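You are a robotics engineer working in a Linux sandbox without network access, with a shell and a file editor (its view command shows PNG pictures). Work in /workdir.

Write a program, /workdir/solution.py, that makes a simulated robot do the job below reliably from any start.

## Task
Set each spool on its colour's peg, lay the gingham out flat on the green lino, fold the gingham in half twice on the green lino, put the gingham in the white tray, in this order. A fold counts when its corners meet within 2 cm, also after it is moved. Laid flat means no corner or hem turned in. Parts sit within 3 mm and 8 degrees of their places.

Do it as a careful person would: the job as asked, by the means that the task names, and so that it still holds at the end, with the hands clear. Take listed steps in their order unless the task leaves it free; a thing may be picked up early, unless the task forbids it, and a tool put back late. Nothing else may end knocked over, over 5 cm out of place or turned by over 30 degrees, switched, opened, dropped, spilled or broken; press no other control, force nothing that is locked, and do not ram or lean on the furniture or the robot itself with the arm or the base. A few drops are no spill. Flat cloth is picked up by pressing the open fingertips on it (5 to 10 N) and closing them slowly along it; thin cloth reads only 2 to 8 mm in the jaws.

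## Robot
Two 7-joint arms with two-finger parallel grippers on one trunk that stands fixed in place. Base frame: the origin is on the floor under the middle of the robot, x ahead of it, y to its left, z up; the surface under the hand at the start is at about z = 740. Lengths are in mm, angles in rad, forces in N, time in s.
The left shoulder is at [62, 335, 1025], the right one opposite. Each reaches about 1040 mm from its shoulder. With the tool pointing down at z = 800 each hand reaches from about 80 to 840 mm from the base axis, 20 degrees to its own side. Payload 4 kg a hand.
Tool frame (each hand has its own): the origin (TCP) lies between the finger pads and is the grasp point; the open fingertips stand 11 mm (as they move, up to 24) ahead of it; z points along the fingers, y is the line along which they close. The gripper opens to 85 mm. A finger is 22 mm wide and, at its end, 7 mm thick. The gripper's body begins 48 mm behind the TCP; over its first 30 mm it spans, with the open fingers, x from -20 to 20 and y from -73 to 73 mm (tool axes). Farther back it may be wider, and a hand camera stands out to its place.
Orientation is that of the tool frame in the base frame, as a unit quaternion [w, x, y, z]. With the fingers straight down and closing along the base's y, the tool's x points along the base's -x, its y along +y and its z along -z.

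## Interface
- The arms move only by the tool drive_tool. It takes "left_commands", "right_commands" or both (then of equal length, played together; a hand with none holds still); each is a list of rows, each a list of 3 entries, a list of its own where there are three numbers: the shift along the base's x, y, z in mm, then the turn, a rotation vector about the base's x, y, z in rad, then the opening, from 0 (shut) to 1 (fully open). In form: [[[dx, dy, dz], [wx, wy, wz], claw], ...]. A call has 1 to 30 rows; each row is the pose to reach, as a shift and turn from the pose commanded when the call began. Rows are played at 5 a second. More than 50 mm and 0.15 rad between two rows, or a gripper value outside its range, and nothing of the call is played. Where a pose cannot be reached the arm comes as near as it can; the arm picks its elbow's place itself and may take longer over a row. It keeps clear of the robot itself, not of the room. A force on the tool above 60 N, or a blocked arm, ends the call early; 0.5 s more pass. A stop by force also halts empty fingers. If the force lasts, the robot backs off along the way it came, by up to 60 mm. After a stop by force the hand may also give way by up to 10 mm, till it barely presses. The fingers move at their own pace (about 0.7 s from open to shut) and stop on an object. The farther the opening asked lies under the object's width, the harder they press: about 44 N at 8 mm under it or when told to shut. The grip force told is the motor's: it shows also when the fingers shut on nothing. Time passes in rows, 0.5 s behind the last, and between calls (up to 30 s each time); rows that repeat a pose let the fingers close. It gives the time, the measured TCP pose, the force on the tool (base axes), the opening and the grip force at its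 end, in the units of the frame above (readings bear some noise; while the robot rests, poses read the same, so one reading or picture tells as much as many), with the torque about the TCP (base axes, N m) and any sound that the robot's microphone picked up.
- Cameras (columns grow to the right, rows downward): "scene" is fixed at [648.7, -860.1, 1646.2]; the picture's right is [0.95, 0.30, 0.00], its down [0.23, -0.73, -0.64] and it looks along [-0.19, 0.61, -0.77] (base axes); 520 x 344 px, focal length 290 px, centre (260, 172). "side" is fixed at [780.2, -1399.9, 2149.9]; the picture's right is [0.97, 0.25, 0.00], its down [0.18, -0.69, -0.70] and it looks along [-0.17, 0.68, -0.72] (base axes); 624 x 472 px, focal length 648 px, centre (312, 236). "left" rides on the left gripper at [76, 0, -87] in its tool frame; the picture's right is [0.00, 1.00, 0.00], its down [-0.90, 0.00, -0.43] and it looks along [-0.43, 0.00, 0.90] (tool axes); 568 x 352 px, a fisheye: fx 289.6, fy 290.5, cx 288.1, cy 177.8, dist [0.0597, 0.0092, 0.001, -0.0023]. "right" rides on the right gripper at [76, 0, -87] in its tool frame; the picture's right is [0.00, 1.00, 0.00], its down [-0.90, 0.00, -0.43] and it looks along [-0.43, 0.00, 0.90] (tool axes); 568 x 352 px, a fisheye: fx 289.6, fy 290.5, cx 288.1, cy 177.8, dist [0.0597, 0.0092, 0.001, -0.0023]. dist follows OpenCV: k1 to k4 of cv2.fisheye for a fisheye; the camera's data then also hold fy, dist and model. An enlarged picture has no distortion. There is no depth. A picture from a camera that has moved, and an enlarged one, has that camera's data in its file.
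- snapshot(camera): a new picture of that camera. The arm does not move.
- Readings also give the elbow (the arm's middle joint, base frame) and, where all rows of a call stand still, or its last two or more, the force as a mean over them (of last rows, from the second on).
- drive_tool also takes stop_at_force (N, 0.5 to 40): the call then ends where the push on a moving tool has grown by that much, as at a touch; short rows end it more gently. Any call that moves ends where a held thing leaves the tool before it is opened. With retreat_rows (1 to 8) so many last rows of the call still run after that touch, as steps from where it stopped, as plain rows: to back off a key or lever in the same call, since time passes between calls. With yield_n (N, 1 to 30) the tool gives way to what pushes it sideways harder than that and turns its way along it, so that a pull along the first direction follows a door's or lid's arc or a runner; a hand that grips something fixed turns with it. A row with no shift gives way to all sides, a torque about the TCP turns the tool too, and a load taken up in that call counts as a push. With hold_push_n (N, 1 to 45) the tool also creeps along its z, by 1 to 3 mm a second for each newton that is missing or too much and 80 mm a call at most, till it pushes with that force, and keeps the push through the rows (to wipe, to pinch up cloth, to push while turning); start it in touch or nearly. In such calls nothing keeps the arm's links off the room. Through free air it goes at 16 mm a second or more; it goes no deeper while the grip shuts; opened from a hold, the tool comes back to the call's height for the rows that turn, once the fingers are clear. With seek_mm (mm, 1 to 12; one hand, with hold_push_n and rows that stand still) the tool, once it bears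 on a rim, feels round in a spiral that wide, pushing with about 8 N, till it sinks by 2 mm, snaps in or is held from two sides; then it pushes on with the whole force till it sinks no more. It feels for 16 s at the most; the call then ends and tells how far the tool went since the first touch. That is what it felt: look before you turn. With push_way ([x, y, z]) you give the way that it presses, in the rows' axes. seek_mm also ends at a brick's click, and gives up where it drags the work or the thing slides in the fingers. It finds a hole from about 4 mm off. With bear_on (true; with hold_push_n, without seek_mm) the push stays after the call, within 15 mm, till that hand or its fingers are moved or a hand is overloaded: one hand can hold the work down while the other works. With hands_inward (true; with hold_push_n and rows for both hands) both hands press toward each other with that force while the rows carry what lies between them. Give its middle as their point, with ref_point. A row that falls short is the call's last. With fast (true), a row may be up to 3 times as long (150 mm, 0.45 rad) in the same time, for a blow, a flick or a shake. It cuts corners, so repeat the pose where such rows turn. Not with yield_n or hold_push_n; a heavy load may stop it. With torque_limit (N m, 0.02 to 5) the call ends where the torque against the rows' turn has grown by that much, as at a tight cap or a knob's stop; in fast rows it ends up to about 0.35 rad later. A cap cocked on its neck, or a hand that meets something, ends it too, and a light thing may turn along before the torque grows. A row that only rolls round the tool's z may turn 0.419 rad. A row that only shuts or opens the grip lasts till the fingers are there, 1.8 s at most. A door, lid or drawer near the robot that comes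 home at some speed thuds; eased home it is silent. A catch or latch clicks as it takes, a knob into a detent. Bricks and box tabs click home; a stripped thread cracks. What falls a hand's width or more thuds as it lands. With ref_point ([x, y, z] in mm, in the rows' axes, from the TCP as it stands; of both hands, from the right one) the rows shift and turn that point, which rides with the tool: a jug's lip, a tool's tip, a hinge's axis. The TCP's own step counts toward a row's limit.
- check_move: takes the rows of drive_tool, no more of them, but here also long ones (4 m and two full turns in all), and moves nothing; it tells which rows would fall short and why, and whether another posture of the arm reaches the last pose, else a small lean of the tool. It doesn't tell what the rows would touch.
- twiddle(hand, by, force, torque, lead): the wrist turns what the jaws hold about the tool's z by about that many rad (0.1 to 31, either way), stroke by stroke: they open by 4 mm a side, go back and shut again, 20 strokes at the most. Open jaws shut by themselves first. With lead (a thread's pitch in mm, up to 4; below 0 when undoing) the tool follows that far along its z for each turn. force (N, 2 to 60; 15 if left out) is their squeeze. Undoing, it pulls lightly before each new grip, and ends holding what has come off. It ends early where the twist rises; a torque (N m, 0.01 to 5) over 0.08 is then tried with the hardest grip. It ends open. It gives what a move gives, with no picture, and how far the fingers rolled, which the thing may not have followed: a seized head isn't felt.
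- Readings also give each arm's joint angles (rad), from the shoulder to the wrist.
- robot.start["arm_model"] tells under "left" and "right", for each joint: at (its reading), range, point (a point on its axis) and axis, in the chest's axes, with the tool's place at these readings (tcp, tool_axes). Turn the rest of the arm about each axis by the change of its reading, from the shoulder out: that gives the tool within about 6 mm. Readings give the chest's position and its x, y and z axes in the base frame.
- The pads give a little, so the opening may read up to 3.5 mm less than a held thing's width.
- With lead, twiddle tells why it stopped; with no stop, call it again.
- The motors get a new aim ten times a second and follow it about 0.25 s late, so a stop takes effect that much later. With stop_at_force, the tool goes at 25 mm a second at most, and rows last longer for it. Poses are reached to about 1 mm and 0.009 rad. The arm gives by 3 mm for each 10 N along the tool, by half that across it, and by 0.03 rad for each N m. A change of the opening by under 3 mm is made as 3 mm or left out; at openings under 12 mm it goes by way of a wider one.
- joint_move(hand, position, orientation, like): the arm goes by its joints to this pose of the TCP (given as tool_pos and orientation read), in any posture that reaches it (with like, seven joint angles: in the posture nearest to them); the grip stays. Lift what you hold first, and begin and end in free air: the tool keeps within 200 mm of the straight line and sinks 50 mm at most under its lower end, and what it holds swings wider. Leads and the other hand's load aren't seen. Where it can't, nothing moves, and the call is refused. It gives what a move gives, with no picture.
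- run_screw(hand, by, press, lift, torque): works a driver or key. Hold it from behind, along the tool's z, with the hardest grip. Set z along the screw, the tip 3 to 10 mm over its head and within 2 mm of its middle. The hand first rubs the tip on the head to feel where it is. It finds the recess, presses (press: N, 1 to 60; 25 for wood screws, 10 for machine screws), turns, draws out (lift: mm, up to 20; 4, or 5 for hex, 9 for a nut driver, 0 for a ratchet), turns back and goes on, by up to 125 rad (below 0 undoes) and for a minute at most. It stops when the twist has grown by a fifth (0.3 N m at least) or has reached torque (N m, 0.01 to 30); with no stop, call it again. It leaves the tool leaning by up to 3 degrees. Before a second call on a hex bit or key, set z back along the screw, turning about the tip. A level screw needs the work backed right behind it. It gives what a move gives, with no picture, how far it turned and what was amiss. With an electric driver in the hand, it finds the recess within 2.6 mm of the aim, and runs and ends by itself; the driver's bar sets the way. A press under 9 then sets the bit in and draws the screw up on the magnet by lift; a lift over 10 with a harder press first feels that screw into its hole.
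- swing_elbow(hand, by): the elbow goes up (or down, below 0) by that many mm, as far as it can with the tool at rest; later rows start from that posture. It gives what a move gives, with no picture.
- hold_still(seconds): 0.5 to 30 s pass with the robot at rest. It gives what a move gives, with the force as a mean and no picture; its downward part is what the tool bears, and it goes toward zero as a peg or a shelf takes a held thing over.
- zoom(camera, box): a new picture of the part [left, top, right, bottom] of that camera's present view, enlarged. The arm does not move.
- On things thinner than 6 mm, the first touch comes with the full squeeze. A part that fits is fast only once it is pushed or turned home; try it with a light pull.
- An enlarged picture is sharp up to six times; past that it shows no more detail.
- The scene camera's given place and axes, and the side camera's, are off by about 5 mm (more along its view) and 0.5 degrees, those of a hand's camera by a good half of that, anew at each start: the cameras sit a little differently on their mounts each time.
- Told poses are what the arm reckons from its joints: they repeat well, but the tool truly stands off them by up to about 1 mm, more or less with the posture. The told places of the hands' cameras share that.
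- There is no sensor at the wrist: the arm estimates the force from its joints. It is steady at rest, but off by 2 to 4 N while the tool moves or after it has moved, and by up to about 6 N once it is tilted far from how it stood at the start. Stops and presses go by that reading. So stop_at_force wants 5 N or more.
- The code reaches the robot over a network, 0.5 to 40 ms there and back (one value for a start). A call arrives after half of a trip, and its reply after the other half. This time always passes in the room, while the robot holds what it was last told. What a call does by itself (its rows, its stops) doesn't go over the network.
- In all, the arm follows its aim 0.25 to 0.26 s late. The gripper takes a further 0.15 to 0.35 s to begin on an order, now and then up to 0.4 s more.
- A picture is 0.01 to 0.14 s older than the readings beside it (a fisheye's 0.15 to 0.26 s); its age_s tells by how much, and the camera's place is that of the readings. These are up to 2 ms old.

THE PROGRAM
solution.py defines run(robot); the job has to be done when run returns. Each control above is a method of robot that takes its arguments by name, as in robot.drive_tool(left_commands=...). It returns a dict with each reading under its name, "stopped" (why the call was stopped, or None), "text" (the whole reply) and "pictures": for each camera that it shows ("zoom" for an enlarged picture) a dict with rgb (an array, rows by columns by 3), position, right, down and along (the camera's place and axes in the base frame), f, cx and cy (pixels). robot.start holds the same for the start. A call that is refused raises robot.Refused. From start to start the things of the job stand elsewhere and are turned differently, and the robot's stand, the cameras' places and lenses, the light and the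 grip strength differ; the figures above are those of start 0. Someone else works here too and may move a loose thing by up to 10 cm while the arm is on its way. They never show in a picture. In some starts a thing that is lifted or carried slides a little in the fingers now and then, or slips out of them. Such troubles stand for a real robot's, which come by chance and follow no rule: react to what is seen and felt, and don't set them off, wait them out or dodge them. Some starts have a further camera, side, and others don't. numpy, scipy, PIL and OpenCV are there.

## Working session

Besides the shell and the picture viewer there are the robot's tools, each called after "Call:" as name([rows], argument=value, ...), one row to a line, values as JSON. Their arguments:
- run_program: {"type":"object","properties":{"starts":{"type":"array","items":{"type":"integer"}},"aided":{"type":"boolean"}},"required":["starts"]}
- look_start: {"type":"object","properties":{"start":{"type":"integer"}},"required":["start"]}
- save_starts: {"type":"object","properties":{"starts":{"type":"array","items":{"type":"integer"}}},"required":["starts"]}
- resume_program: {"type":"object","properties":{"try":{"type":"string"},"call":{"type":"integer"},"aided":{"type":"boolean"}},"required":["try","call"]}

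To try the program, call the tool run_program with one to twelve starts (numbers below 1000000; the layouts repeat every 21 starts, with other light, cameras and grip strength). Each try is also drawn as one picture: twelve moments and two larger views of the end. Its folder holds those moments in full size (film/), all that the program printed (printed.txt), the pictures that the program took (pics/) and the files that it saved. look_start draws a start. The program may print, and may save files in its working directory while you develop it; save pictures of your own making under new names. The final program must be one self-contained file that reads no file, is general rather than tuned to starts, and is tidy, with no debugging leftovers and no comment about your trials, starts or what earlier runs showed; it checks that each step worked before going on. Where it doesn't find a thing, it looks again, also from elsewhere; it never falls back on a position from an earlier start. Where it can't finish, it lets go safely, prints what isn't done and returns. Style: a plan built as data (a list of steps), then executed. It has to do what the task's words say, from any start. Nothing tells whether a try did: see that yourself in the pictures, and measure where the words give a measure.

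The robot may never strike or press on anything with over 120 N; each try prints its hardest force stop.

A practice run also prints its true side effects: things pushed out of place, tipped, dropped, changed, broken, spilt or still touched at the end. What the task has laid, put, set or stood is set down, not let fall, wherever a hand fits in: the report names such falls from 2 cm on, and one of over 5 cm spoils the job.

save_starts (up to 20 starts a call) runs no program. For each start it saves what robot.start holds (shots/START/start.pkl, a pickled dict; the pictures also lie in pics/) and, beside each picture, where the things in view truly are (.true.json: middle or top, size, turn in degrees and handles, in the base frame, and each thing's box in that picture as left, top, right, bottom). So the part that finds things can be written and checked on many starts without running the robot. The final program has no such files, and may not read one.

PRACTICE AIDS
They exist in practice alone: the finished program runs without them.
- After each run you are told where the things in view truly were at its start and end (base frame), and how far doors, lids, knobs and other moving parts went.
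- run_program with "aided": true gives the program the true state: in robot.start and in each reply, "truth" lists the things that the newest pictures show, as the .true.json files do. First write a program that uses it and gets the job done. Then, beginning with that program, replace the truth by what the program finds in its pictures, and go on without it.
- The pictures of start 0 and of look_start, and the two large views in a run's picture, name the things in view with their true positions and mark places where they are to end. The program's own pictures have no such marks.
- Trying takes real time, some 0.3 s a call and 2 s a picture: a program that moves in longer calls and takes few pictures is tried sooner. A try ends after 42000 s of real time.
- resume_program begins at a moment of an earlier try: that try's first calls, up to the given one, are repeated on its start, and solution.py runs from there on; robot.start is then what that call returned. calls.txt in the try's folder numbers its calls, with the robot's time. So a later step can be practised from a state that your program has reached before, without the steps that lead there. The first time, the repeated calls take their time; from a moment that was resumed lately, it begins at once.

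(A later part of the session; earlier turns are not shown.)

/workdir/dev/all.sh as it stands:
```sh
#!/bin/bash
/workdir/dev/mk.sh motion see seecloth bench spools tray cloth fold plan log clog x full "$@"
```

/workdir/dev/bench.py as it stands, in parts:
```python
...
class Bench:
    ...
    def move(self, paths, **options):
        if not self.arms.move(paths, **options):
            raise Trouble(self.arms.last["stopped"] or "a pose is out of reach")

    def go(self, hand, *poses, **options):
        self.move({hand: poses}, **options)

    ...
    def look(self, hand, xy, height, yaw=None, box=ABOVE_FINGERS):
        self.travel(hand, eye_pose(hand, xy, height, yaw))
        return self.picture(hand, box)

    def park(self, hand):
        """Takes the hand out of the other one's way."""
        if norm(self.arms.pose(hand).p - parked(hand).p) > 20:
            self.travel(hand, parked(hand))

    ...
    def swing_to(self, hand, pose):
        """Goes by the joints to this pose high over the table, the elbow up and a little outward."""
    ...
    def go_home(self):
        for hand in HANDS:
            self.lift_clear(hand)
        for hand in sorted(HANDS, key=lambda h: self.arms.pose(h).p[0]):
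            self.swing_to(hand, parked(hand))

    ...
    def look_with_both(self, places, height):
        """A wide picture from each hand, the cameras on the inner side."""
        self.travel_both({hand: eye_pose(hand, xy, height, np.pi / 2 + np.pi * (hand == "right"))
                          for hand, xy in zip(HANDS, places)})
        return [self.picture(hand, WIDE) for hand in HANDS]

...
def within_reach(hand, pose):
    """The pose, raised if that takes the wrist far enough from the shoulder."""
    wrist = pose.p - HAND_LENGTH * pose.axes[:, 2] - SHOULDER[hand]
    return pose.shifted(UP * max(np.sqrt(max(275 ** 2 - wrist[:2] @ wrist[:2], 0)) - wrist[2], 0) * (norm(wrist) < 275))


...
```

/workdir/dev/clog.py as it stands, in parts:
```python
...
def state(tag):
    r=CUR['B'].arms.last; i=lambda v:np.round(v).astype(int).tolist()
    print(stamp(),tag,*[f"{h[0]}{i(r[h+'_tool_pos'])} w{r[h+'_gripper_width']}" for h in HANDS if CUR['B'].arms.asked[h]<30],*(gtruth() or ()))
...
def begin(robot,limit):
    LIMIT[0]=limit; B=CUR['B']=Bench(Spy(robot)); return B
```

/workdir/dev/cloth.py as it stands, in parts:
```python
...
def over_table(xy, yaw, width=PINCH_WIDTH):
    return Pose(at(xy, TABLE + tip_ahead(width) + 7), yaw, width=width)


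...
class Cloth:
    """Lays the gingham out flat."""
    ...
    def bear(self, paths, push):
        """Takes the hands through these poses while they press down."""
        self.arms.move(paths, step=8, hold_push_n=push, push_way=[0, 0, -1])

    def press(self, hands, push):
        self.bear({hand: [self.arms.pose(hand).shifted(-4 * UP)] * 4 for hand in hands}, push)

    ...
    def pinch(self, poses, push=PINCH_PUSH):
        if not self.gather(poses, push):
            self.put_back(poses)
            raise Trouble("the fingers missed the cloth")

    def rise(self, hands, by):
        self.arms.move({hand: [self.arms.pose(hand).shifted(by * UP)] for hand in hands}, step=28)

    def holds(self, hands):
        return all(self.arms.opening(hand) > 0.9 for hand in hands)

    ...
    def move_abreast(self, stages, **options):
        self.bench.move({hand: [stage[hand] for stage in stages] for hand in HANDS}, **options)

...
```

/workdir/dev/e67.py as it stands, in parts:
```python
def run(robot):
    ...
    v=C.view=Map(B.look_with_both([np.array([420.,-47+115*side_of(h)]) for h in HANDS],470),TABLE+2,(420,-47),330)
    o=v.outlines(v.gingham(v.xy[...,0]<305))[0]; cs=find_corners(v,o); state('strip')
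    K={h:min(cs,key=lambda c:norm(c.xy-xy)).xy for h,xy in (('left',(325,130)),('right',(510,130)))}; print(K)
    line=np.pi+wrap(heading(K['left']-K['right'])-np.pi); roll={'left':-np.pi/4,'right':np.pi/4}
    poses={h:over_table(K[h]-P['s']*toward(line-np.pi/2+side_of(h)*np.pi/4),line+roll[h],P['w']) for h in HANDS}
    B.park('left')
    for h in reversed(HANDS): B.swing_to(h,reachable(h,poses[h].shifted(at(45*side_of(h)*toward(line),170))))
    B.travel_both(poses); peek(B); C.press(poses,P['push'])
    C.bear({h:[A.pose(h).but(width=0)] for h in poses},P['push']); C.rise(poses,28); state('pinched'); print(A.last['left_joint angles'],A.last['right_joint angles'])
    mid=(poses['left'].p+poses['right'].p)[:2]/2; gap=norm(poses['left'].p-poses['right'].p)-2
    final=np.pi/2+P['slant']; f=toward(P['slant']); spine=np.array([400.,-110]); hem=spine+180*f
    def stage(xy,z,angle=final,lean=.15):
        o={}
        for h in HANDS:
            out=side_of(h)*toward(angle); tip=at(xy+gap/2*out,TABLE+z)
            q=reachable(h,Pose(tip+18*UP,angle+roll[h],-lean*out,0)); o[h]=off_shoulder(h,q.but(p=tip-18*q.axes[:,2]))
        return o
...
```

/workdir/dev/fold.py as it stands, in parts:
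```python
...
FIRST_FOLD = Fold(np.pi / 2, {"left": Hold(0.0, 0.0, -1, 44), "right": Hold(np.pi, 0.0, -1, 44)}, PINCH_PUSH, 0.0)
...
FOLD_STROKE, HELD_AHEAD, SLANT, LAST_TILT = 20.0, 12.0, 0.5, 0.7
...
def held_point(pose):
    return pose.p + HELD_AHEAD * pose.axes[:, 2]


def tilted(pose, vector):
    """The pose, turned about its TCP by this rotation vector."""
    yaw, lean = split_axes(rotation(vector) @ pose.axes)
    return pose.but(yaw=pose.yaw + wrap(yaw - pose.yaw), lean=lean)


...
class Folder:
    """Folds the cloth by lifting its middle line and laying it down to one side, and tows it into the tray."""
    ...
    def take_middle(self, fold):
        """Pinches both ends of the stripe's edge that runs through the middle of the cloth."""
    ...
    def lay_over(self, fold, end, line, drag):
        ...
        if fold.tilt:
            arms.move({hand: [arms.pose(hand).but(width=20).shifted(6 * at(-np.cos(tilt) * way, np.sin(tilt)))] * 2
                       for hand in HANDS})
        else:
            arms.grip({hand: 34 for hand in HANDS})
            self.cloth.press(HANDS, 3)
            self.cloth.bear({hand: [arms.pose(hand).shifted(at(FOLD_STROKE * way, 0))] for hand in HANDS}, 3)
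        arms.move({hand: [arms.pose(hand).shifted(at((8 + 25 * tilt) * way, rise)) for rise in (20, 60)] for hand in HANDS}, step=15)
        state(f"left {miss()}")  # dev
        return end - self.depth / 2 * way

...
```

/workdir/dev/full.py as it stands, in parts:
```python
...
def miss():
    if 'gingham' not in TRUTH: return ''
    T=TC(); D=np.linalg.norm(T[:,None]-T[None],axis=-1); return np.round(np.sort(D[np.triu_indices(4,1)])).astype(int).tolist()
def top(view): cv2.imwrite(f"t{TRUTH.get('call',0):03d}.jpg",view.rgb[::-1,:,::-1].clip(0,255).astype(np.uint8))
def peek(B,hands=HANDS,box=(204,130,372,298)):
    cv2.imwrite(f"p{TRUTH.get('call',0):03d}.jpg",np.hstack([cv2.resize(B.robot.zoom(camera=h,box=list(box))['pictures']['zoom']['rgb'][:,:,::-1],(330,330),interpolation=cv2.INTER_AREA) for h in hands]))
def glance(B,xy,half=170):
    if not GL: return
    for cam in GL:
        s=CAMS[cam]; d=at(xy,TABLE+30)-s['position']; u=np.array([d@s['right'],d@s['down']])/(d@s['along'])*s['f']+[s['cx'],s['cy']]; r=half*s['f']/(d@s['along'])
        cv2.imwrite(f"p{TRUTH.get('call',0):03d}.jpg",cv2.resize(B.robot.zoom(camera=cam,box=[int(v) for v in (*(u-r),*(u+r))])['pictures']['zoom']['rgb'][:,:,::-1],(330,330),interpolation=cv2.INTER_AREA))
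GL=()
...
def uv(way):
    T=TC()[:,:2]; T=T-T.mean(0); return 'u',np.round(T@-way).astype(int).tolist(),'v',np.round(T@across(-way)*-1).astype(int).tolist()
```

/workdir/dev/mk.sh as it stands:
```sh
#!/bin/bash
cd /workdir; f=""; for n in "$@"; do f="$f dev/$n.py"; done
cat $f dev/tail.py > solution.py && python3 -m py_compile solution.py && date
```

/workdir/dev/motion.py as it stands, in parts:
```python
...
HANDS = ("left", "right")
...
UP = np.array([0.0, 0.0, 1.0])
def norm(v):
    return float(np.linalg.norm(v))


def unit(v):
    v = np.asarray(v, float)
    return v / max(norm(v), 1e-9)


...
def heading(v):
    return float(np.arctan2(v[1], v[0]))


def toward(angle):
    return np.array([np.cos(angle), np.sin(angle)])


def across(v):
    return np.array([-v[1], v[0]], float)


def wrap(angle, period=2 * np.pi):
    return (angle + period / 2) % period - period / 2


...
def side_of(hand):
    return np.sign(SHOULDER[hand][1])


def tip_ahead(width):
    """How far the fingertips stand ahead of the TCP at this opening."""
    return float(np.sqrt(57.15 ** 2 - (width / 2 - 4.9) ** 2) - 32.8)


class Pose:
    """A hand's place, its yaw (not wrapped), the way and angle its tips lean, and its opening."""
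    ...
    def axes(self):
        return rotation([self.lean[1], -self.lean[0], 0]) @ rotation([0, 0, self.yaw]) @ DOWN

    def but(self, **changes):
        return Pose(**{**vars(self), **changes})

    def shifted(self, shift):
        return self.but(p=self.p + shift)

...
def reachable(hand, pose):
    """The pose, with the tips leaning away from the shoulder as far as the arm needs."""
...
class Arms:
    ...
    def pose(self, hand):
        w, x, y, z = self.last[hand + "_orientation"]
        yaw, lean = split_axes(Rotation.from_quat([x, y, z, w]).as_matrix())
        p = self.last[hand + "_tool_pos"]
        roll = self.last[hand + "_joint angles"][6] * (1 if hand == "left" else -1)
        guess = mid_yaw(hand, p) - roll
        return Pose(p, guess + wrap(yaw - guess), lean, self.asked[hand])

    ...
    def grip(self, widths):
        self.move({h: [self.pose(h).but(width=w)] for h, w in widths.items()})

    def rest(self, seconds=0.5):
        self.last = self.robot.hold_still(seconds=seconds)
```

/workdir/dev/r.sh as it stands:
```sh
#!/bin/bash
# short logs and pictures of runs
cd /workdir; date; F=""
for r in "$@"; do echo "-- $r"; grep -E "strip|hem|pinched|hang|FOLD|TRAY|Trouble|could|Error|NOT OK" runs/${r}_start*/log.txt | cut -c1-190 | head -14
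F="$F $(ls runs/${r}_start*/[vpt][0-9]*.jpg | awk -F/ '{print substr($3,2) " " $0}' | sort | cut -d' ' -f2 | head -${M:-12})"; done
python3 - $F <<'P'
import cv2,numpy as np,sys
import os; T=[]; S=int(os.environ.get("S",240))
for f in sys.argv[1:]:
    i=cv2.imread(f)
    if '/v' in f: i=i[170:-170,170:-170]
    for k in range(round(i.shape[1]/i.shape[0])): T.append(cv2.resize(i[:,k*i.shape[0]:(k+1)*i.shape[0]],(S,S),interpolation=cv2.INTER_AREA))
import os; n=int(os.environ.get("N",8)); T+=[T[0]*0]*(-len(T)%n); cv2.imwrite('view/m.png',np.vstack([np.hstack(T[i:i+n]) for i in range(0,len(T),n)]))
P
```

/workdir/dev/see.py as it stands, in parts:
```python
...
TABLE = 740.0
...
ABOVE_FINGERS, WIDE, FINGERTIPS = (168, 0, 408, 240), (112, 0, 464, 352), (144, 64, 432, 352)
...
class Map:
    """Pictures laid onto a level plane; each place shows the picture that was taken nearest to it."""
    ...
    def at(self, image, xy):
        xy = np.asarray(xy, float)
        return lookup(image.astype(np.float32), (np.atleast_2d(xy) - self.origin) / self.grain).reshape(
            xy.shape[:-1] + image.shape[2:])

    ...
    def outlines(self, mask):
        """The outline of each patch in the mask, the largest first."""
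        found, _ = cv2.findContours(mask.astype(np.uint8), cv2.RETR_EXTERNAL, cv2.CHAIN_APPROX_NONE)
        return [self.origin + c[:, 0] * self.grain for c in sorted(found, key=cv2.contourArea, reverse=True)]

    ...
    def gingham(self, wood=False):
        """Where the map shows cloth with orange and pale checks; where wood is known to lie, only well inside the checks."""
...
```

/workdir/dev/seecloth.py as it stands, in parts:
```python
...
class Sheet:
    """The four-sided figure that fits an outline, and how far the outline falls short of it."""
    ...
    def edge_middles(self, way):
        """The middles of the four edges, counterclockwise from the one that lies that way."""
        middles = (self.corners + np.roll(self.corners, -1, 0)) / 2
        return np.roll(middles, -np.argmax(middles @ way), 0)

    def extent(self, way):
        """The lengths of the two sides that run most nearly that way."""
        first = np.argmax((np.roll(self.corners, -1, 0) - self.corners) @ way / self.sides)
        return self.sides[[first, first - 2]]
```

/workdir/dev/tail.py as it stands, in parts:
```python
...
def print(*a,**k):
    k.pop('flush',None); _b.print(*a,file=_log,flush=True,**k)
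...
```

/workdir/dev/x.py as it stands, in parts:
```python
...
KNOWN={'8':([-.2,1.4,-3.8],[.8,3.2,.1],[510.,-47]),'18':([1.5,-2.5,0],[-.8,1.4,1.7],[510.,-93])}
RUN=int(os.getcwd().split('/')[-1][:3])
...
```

```bash
cd /workdir
cat > dev/e73.py <<'E'
def fold1(C,F,end_x=600):
    A=C.arms; F.take_middle(FIRST_FOLD)
    left,right=(held_point(A.pose(h))[:2] for h in HANDS); mid,gap=(left+right)/2,norm(left-right)+1; turn=wrap(heading(left-right)-np.pi/2)
    def stage(xy,z,angle=np.pi/2):
        return {h:reachable(h,within_reach(h,Pose(at(xy+side_of(h)*gap/2*toward(angle),TABLE+z+HELD_AHEAD),angle+FIRST_FOLD.holds[h].roll,width=0))) for h in HANDS}
    way=np.array([1.,0]); end=np.array([end_x,C.place[1]]); drag=290; start=end-drag*way; D=F.depth; F.spine_way=way
    C.move_abreast([stage(mid,z,np.pi/2+turn) for z in (110,D+25)]+[stage(start,D+25)],step=30); A.rest(1.0); state('hang')
    C.move_abreast([stage(start,D),stage(end-.65*drag*way,D-33)]+[stage(end-b*way,z) for b,z in ((60,38),(35,23),(15,20))],step=25)
    A.grip({h:34 for h in HANDS}); C.press(HANDS,3); C.bear({h:[A.pose(h).shifted(at(20*way,0))] for h in HANDS},3)
    A.move({h:[A.pose(h).shifted(at(8*way,z)) for z in (20,60)] for h in HANDS},step=15); state(f'left {miss()}')
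def run(robot):
    global GL; GL=()
    B=begin(robot,3000); l,r,p=KNOWN[os.getcwd().split('start')[-1]]; B.offsets={'left':np.array(l),'right':np.array(r)}
    A=B.arms; A.rest(); C=Cloth(B,None,None); F=Folder(C,None); C.place=np.array(p)
    P=dict(flat=0,arch=38,at=95,push=10,tilt=.96,deep=17,open=50,back=74,roll=.8,otilt=.6,drag=280,stop=0); P.update(VAR.get(RUN,{})); print(P)
    def see(x):
        v=C.view=Map(B.look_with_both([np.array([x,-47+115*side_of(h)]) for h in HANDS],470),TABLE+2,(x,-47),330)
        C.sheet=Sheet(v.outlines(v.gingham(v.xy[...,0]<305))[0]); print(C.sheet.sides)
    if P['flat']: see(510.); fold1(C,F)
    see(510.); state('strip'); O,_,Q,_=C.sheet.edge_middles(np.array([1.,0])); r=unit(O-Q); a=across(r); line=heading(r); print(O,Q); half=C.sheet.extent(a).mean()/2
    def hanger(xy,z,w,roll=0.):
        q=Pose((0,0,0),line+1.5*np.pi-roll,P['tilt']*r,w); n=q.axes[:,1]*-np.sign(q.axes[2,1] if not roll else -1)*(1 if not roll else SG[0])
        if not roll: SG[0]=-np.sign(q.axes[2,1])
        return q.but(p=at(xy,TABLE+z)-tip_ahead(w)*q.axes[:,2]-w/2*q.axes[:,1]*SG[0])
    SG=[1]; low=7*np.sin(P['tilt'])+1.5
    wait=hanger(Q-25*r,low,P['open']); arch=over_table(Q+P['at']*r,line+np.pi,85).shifted(4*UP)
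    B.park('right'); B.swing_to('left',wait.shifted(at(-10*r,150))); B.swing_to('right',arch.shifted(at(50*r,150))); print(A.last['left_joint angles'],A.last['right_joint angles'])
    B.move({'left':[wait.shifted(30*UP),wait],'right':[arch.shifted(40*UP),arch]}); print(A.last['left_joint angles'],A.last['left_elbow'])
    C.press(['right'],P['push']); C.bear({'right':[A.pose('right').but(width=w) for w in np.linspace(85,P['arch'],4)[1:]]},P['push']); state('hem arch'); peek(B,box=(154,80,422,348))
    B.go('left',hanger(Q+P['deep']*r,low,P['open']),step=8); state('hem in'); peek(B,box=(154,80,422,348))
    C.bear({'right':[A.pose('right').but(width=w) for w in np.linspace(P['arch'],P['back'],3)[1:]]},P['push']); C.rise(['right'],45); peek(B,['left'],box=(154,80,422,348))
    B.go('left',*[hanger(Q+P['deep']*r,low+1,w) for w in (34,18,0)],hanger(Q+P['deep']*r,low+1,0)); A.rest(); B.go('left',hanger(Q+P['deep']*r,25,0)); state('pinched'); peek(B,['left'],box=(154,80,422,348))
    C.pinch({'right':over_table(O-16*r,line+np.pi,44).shifted(6*UP)},12)
    q0=Q+P['deep']*r; o0=O-16*r; gap=norm(o0-q0)
    def stage(u,z,t=0.):
        o=tilted(Pose((0,0,0),line+np.pi,width=0),at(t*P['otilt']*r,0)); o=reachable('right',o.but(p=at(o0+u*a,TABLE+z+8)))
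        return {'left':hanger(q0+u*a,z-4,0,t*P['roll']+1e-6),'right':o.shifted(at(o0+u*a,TABLE+z)-held_point(o))}
    u0=130; u1=u0-P['drag']
    C.move_abreast([stage(0,60),stage(0,120),stage(0,half+25),stage(u0,half+25,1)],step=30); A.rest(1); state(f'hang {uv(-a)}'); GL=('side',); glance(B,Q+90*r+u0*a,200)
    if P['stop']: return
    C.move_abreast([stage(u0,half,1),stage(u1+.65*P['drag'],half-33,1)]+[stage(u1+b,z,1) for b,z in ((60,42),(30,28),(0,24))],step=25); state(f'laid {miss()} {uv(-a)}'); glance(B,Q+90*r+(u1+90)*a,150)
    A.move({'left':[A.pose('left').but(width=14)]*2,'right':[A.pose('right').but(width=22)]*2})
    A.move({'left':[A.pose('left').shifted(-s*A.pose('left').axes[:,2]) for s in (35,80)],'right':[A.pose('right').shifted(at(-s*.5*a,s)) for s in (25,70)]},step=12); state(f'FOLD {miss()} {uv(-a)}')
    B.go_home(); c=Q+90*r+(u1+90)*a; top(Map([B.look('right',c,330,box=WIDE)],TABLE+8,c,130,.5))
VAR={184:dict(flat=1)}
E
dev/all.sh e73
```

```text
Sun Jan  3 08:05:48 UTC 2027
```

Call:
resume_program(try="034_start8", call=110, aided=true)

```text
start 8: the program ran to its end; ended at 305 s after 35 calls; force stops 0; side effects: none; picture: runs/184_start8/film.png
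truly, at the start (base frame, mm): red linen spool middle [493.0, 207.0, 769.0], turned -90.0 degrees; green linen spool middle [641.0, 231.0, 769.0], turned -14.0 degrees; blue linen spool middle [373.0, 207.0, 769.0], turned -90.0 degrees; yellow linen spool middle [433.0, 207.0, 769.0], turned -90.0 degrees; black linen spool middle [553.0, 207.0, 769.0], turned -90.0 degrees; gingham middle [778.0, 235.0, 759.0], its own corners [[781.0, 200.0, 742.0], [794.0, 108.0, 756.0], [798.0, 100.0, 763.0], [672.0, 289.0, 741.0]], 27% lying open; green lino top [590.0, -85.0, 740.0], turned -90.0 degrees; fabric tray top [476.0, -430.0, 744.0], turned -73.0 degrees; thread stand middle [493.0, 295.0, 772.0], turned -90.0 degrees; thread board middle [493.0, 255.0, 744.0], turned -90.0 degrees; white tray middle [476.0, -430.0, 755.0], turned -73.0 degrees; yellow painting t-shirt middle [766.0, -410.0, 775.0], its own corners (two of the hem, then the upper outer ends) [[847.0, -415.0, 742.0], [771.0, -433.0, 741.0], [750.0, -312.0, 741.0], [827.0, -483.0, 743.0]], the middle of its top edge [674.0, -357.0, 742.0], 17% lying open
truly, at the end (base frame, mm): red linen spool middle [493.0, 207.0, 769.0], turned -90.0 degrees; green linen spool middle [672.0, 236.0, 754.0], turned -90.0 degrees; blue linen spool middle [373.0, 207.0, 769.0], turned -90.0 degrees; yellow linen spool middle [433.0, 207.0, 769.0], turned -90.0 degrees; black linen spool middle [553.0, 207.0, 769.0], turned -90.0 degrees; gingham middle [518.0, -51.0, 743.0], its own corners [[427.0, 129.0, 742.0], [429.0, -228.0, 744.0], [433.0, -231.0, 741.0], [433.0, 123.0, 741.0]], 51% lying open; green lino top [590.0, -85.0, 740.0], turned -90.0 degrees; fabric tray top [476.0, -430.0, 744.0], turned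 -73.0 degrees; thread board middle [493.0, 255.0, 744.0], turned -90.0 degrees; thread stand middle [493.0, 295.0, 772.0], turned -90.0 degrees; white tray middle [476.0, -430.0, 755.0], turned -73.0 degrees; yellow painting t-shirt middle [766.0, -410.0, 775.0], its own corners (two of the hem, then the upper outer ends) [[847.0, -415.0, 742.0], [771.0, -433.0, 741.0], [750.0, -312.0, 741.0], [827.0, -483.0, 743.0]], the middle of its top edge [674.0, -357.0, 742.0], 17% lying open
EXC
```

```bash
cd /workdir && cut -c1-420 runs/184_start8/log.txt | head -40; S=330 N=5 M=15 dev/r.sh 184 >/dev/null
```

```text
{'flat': 1, 'arch': 38, 'at': 95, 'push': 10, 'tilt': 0.96, 'deep': 17, 'open': 50, 'back': 74, 'roll': 0.8, 'otilt': 0.6, 'drag': 280, 'stop': 0}
[379.3 355.1 372.6 351.7]
  middle off -3.3 0.163
  middle off 2.2 0.159
[18 t270] pinched l[518, 120, 790] w2.4 r[514, -214, 791] w2.4 [[351, 134, 741], [344, -223, 743], [685, -231, 741], [685, 124, 746]] 0.91
[20 t275] hang l[310, 120, 965] w2.4 r[311, -214, 965] w2.4 [[302, 126, 766], [306, -223, 766], [322, -228, 766], [323, 119, 770]] 0.08
[25 t284] left [6, 9, 351, 354, 357, 360] [[427, 129, 742], [429, -228, 744], [433, -231, 741], [433, 123, 741]] 0.51
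[193.8 352.3 193.7 359.4]
[30 t289] strip [[427, 129, 742], [429, -228, 744], [433, -231, 741], [433, 123, 741]] 0.51
[615.9 -49.5] [422.2 -49.8]
[33 t300]   NOT OK {'left': (array([385., -50., 930.]), 4.71, array([1., 0.]), array([398., -32., 950.]), 4.37, [1.974, 0.613, 0.997, 2.075, 0.728, 0.391, -3.042])} None ["left hand out of reach, approached as far as the arm can: row 28 (row 28: the arm would meet the robot's body; short by 12.0 mm and 0.14 rad)"]
[1.972, 0.611, 0.997, 2.075, 0.728, 0.391, -3.042] [0.337, 0.78, -0.337, 1.178, 0.248, 1.225, -0.667]
[35 t305]   NOT OK {'left': (array([395., -50., 780.]), 4.71, array([1., 0.]), array([398., -32., 949.]), 4.37, [1.972, 0.611, 0.997, 2.075, 0.728, 0.391, -3.042]), 'right': (array([517., -50., 761.]), 3.14, array([0., 0.]), array([555., -50., 884.]), 3.14, [0.34, 0.782, -0.332, 1.269, 0.253, 1.133, -0.689])} None ["left hand out of reach, approached as far as the arm can: row 1 (row 1: the arm would meet the robot's
Traceback (most recent call last):
  File "solution.py", line 1891, in run
    try: _run(robot)
         ~~~~^^^^^^^
  File "solution.py", line 1866, in run
    B.move({'left':[wait.shifted(30*UP),wait],'right':[arch.shifted(40*UP),arch]}); print(A.last['left_joint angles'],A.last['left_elbow'])
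    ~~~~~~^^^^^^^^^^^^^^^^^^^^^^^^^^^^^^^^^^^^^^^^^^^^^^^^^^^^^^^^^^^^^^^^^^^^^^^^
  File "solution.py", line 675, in move
    raise Trouble(self.arms.last["stopped"] or "a pose is out of reach")
<run_path>.Trouble: a pose is out of reach
```

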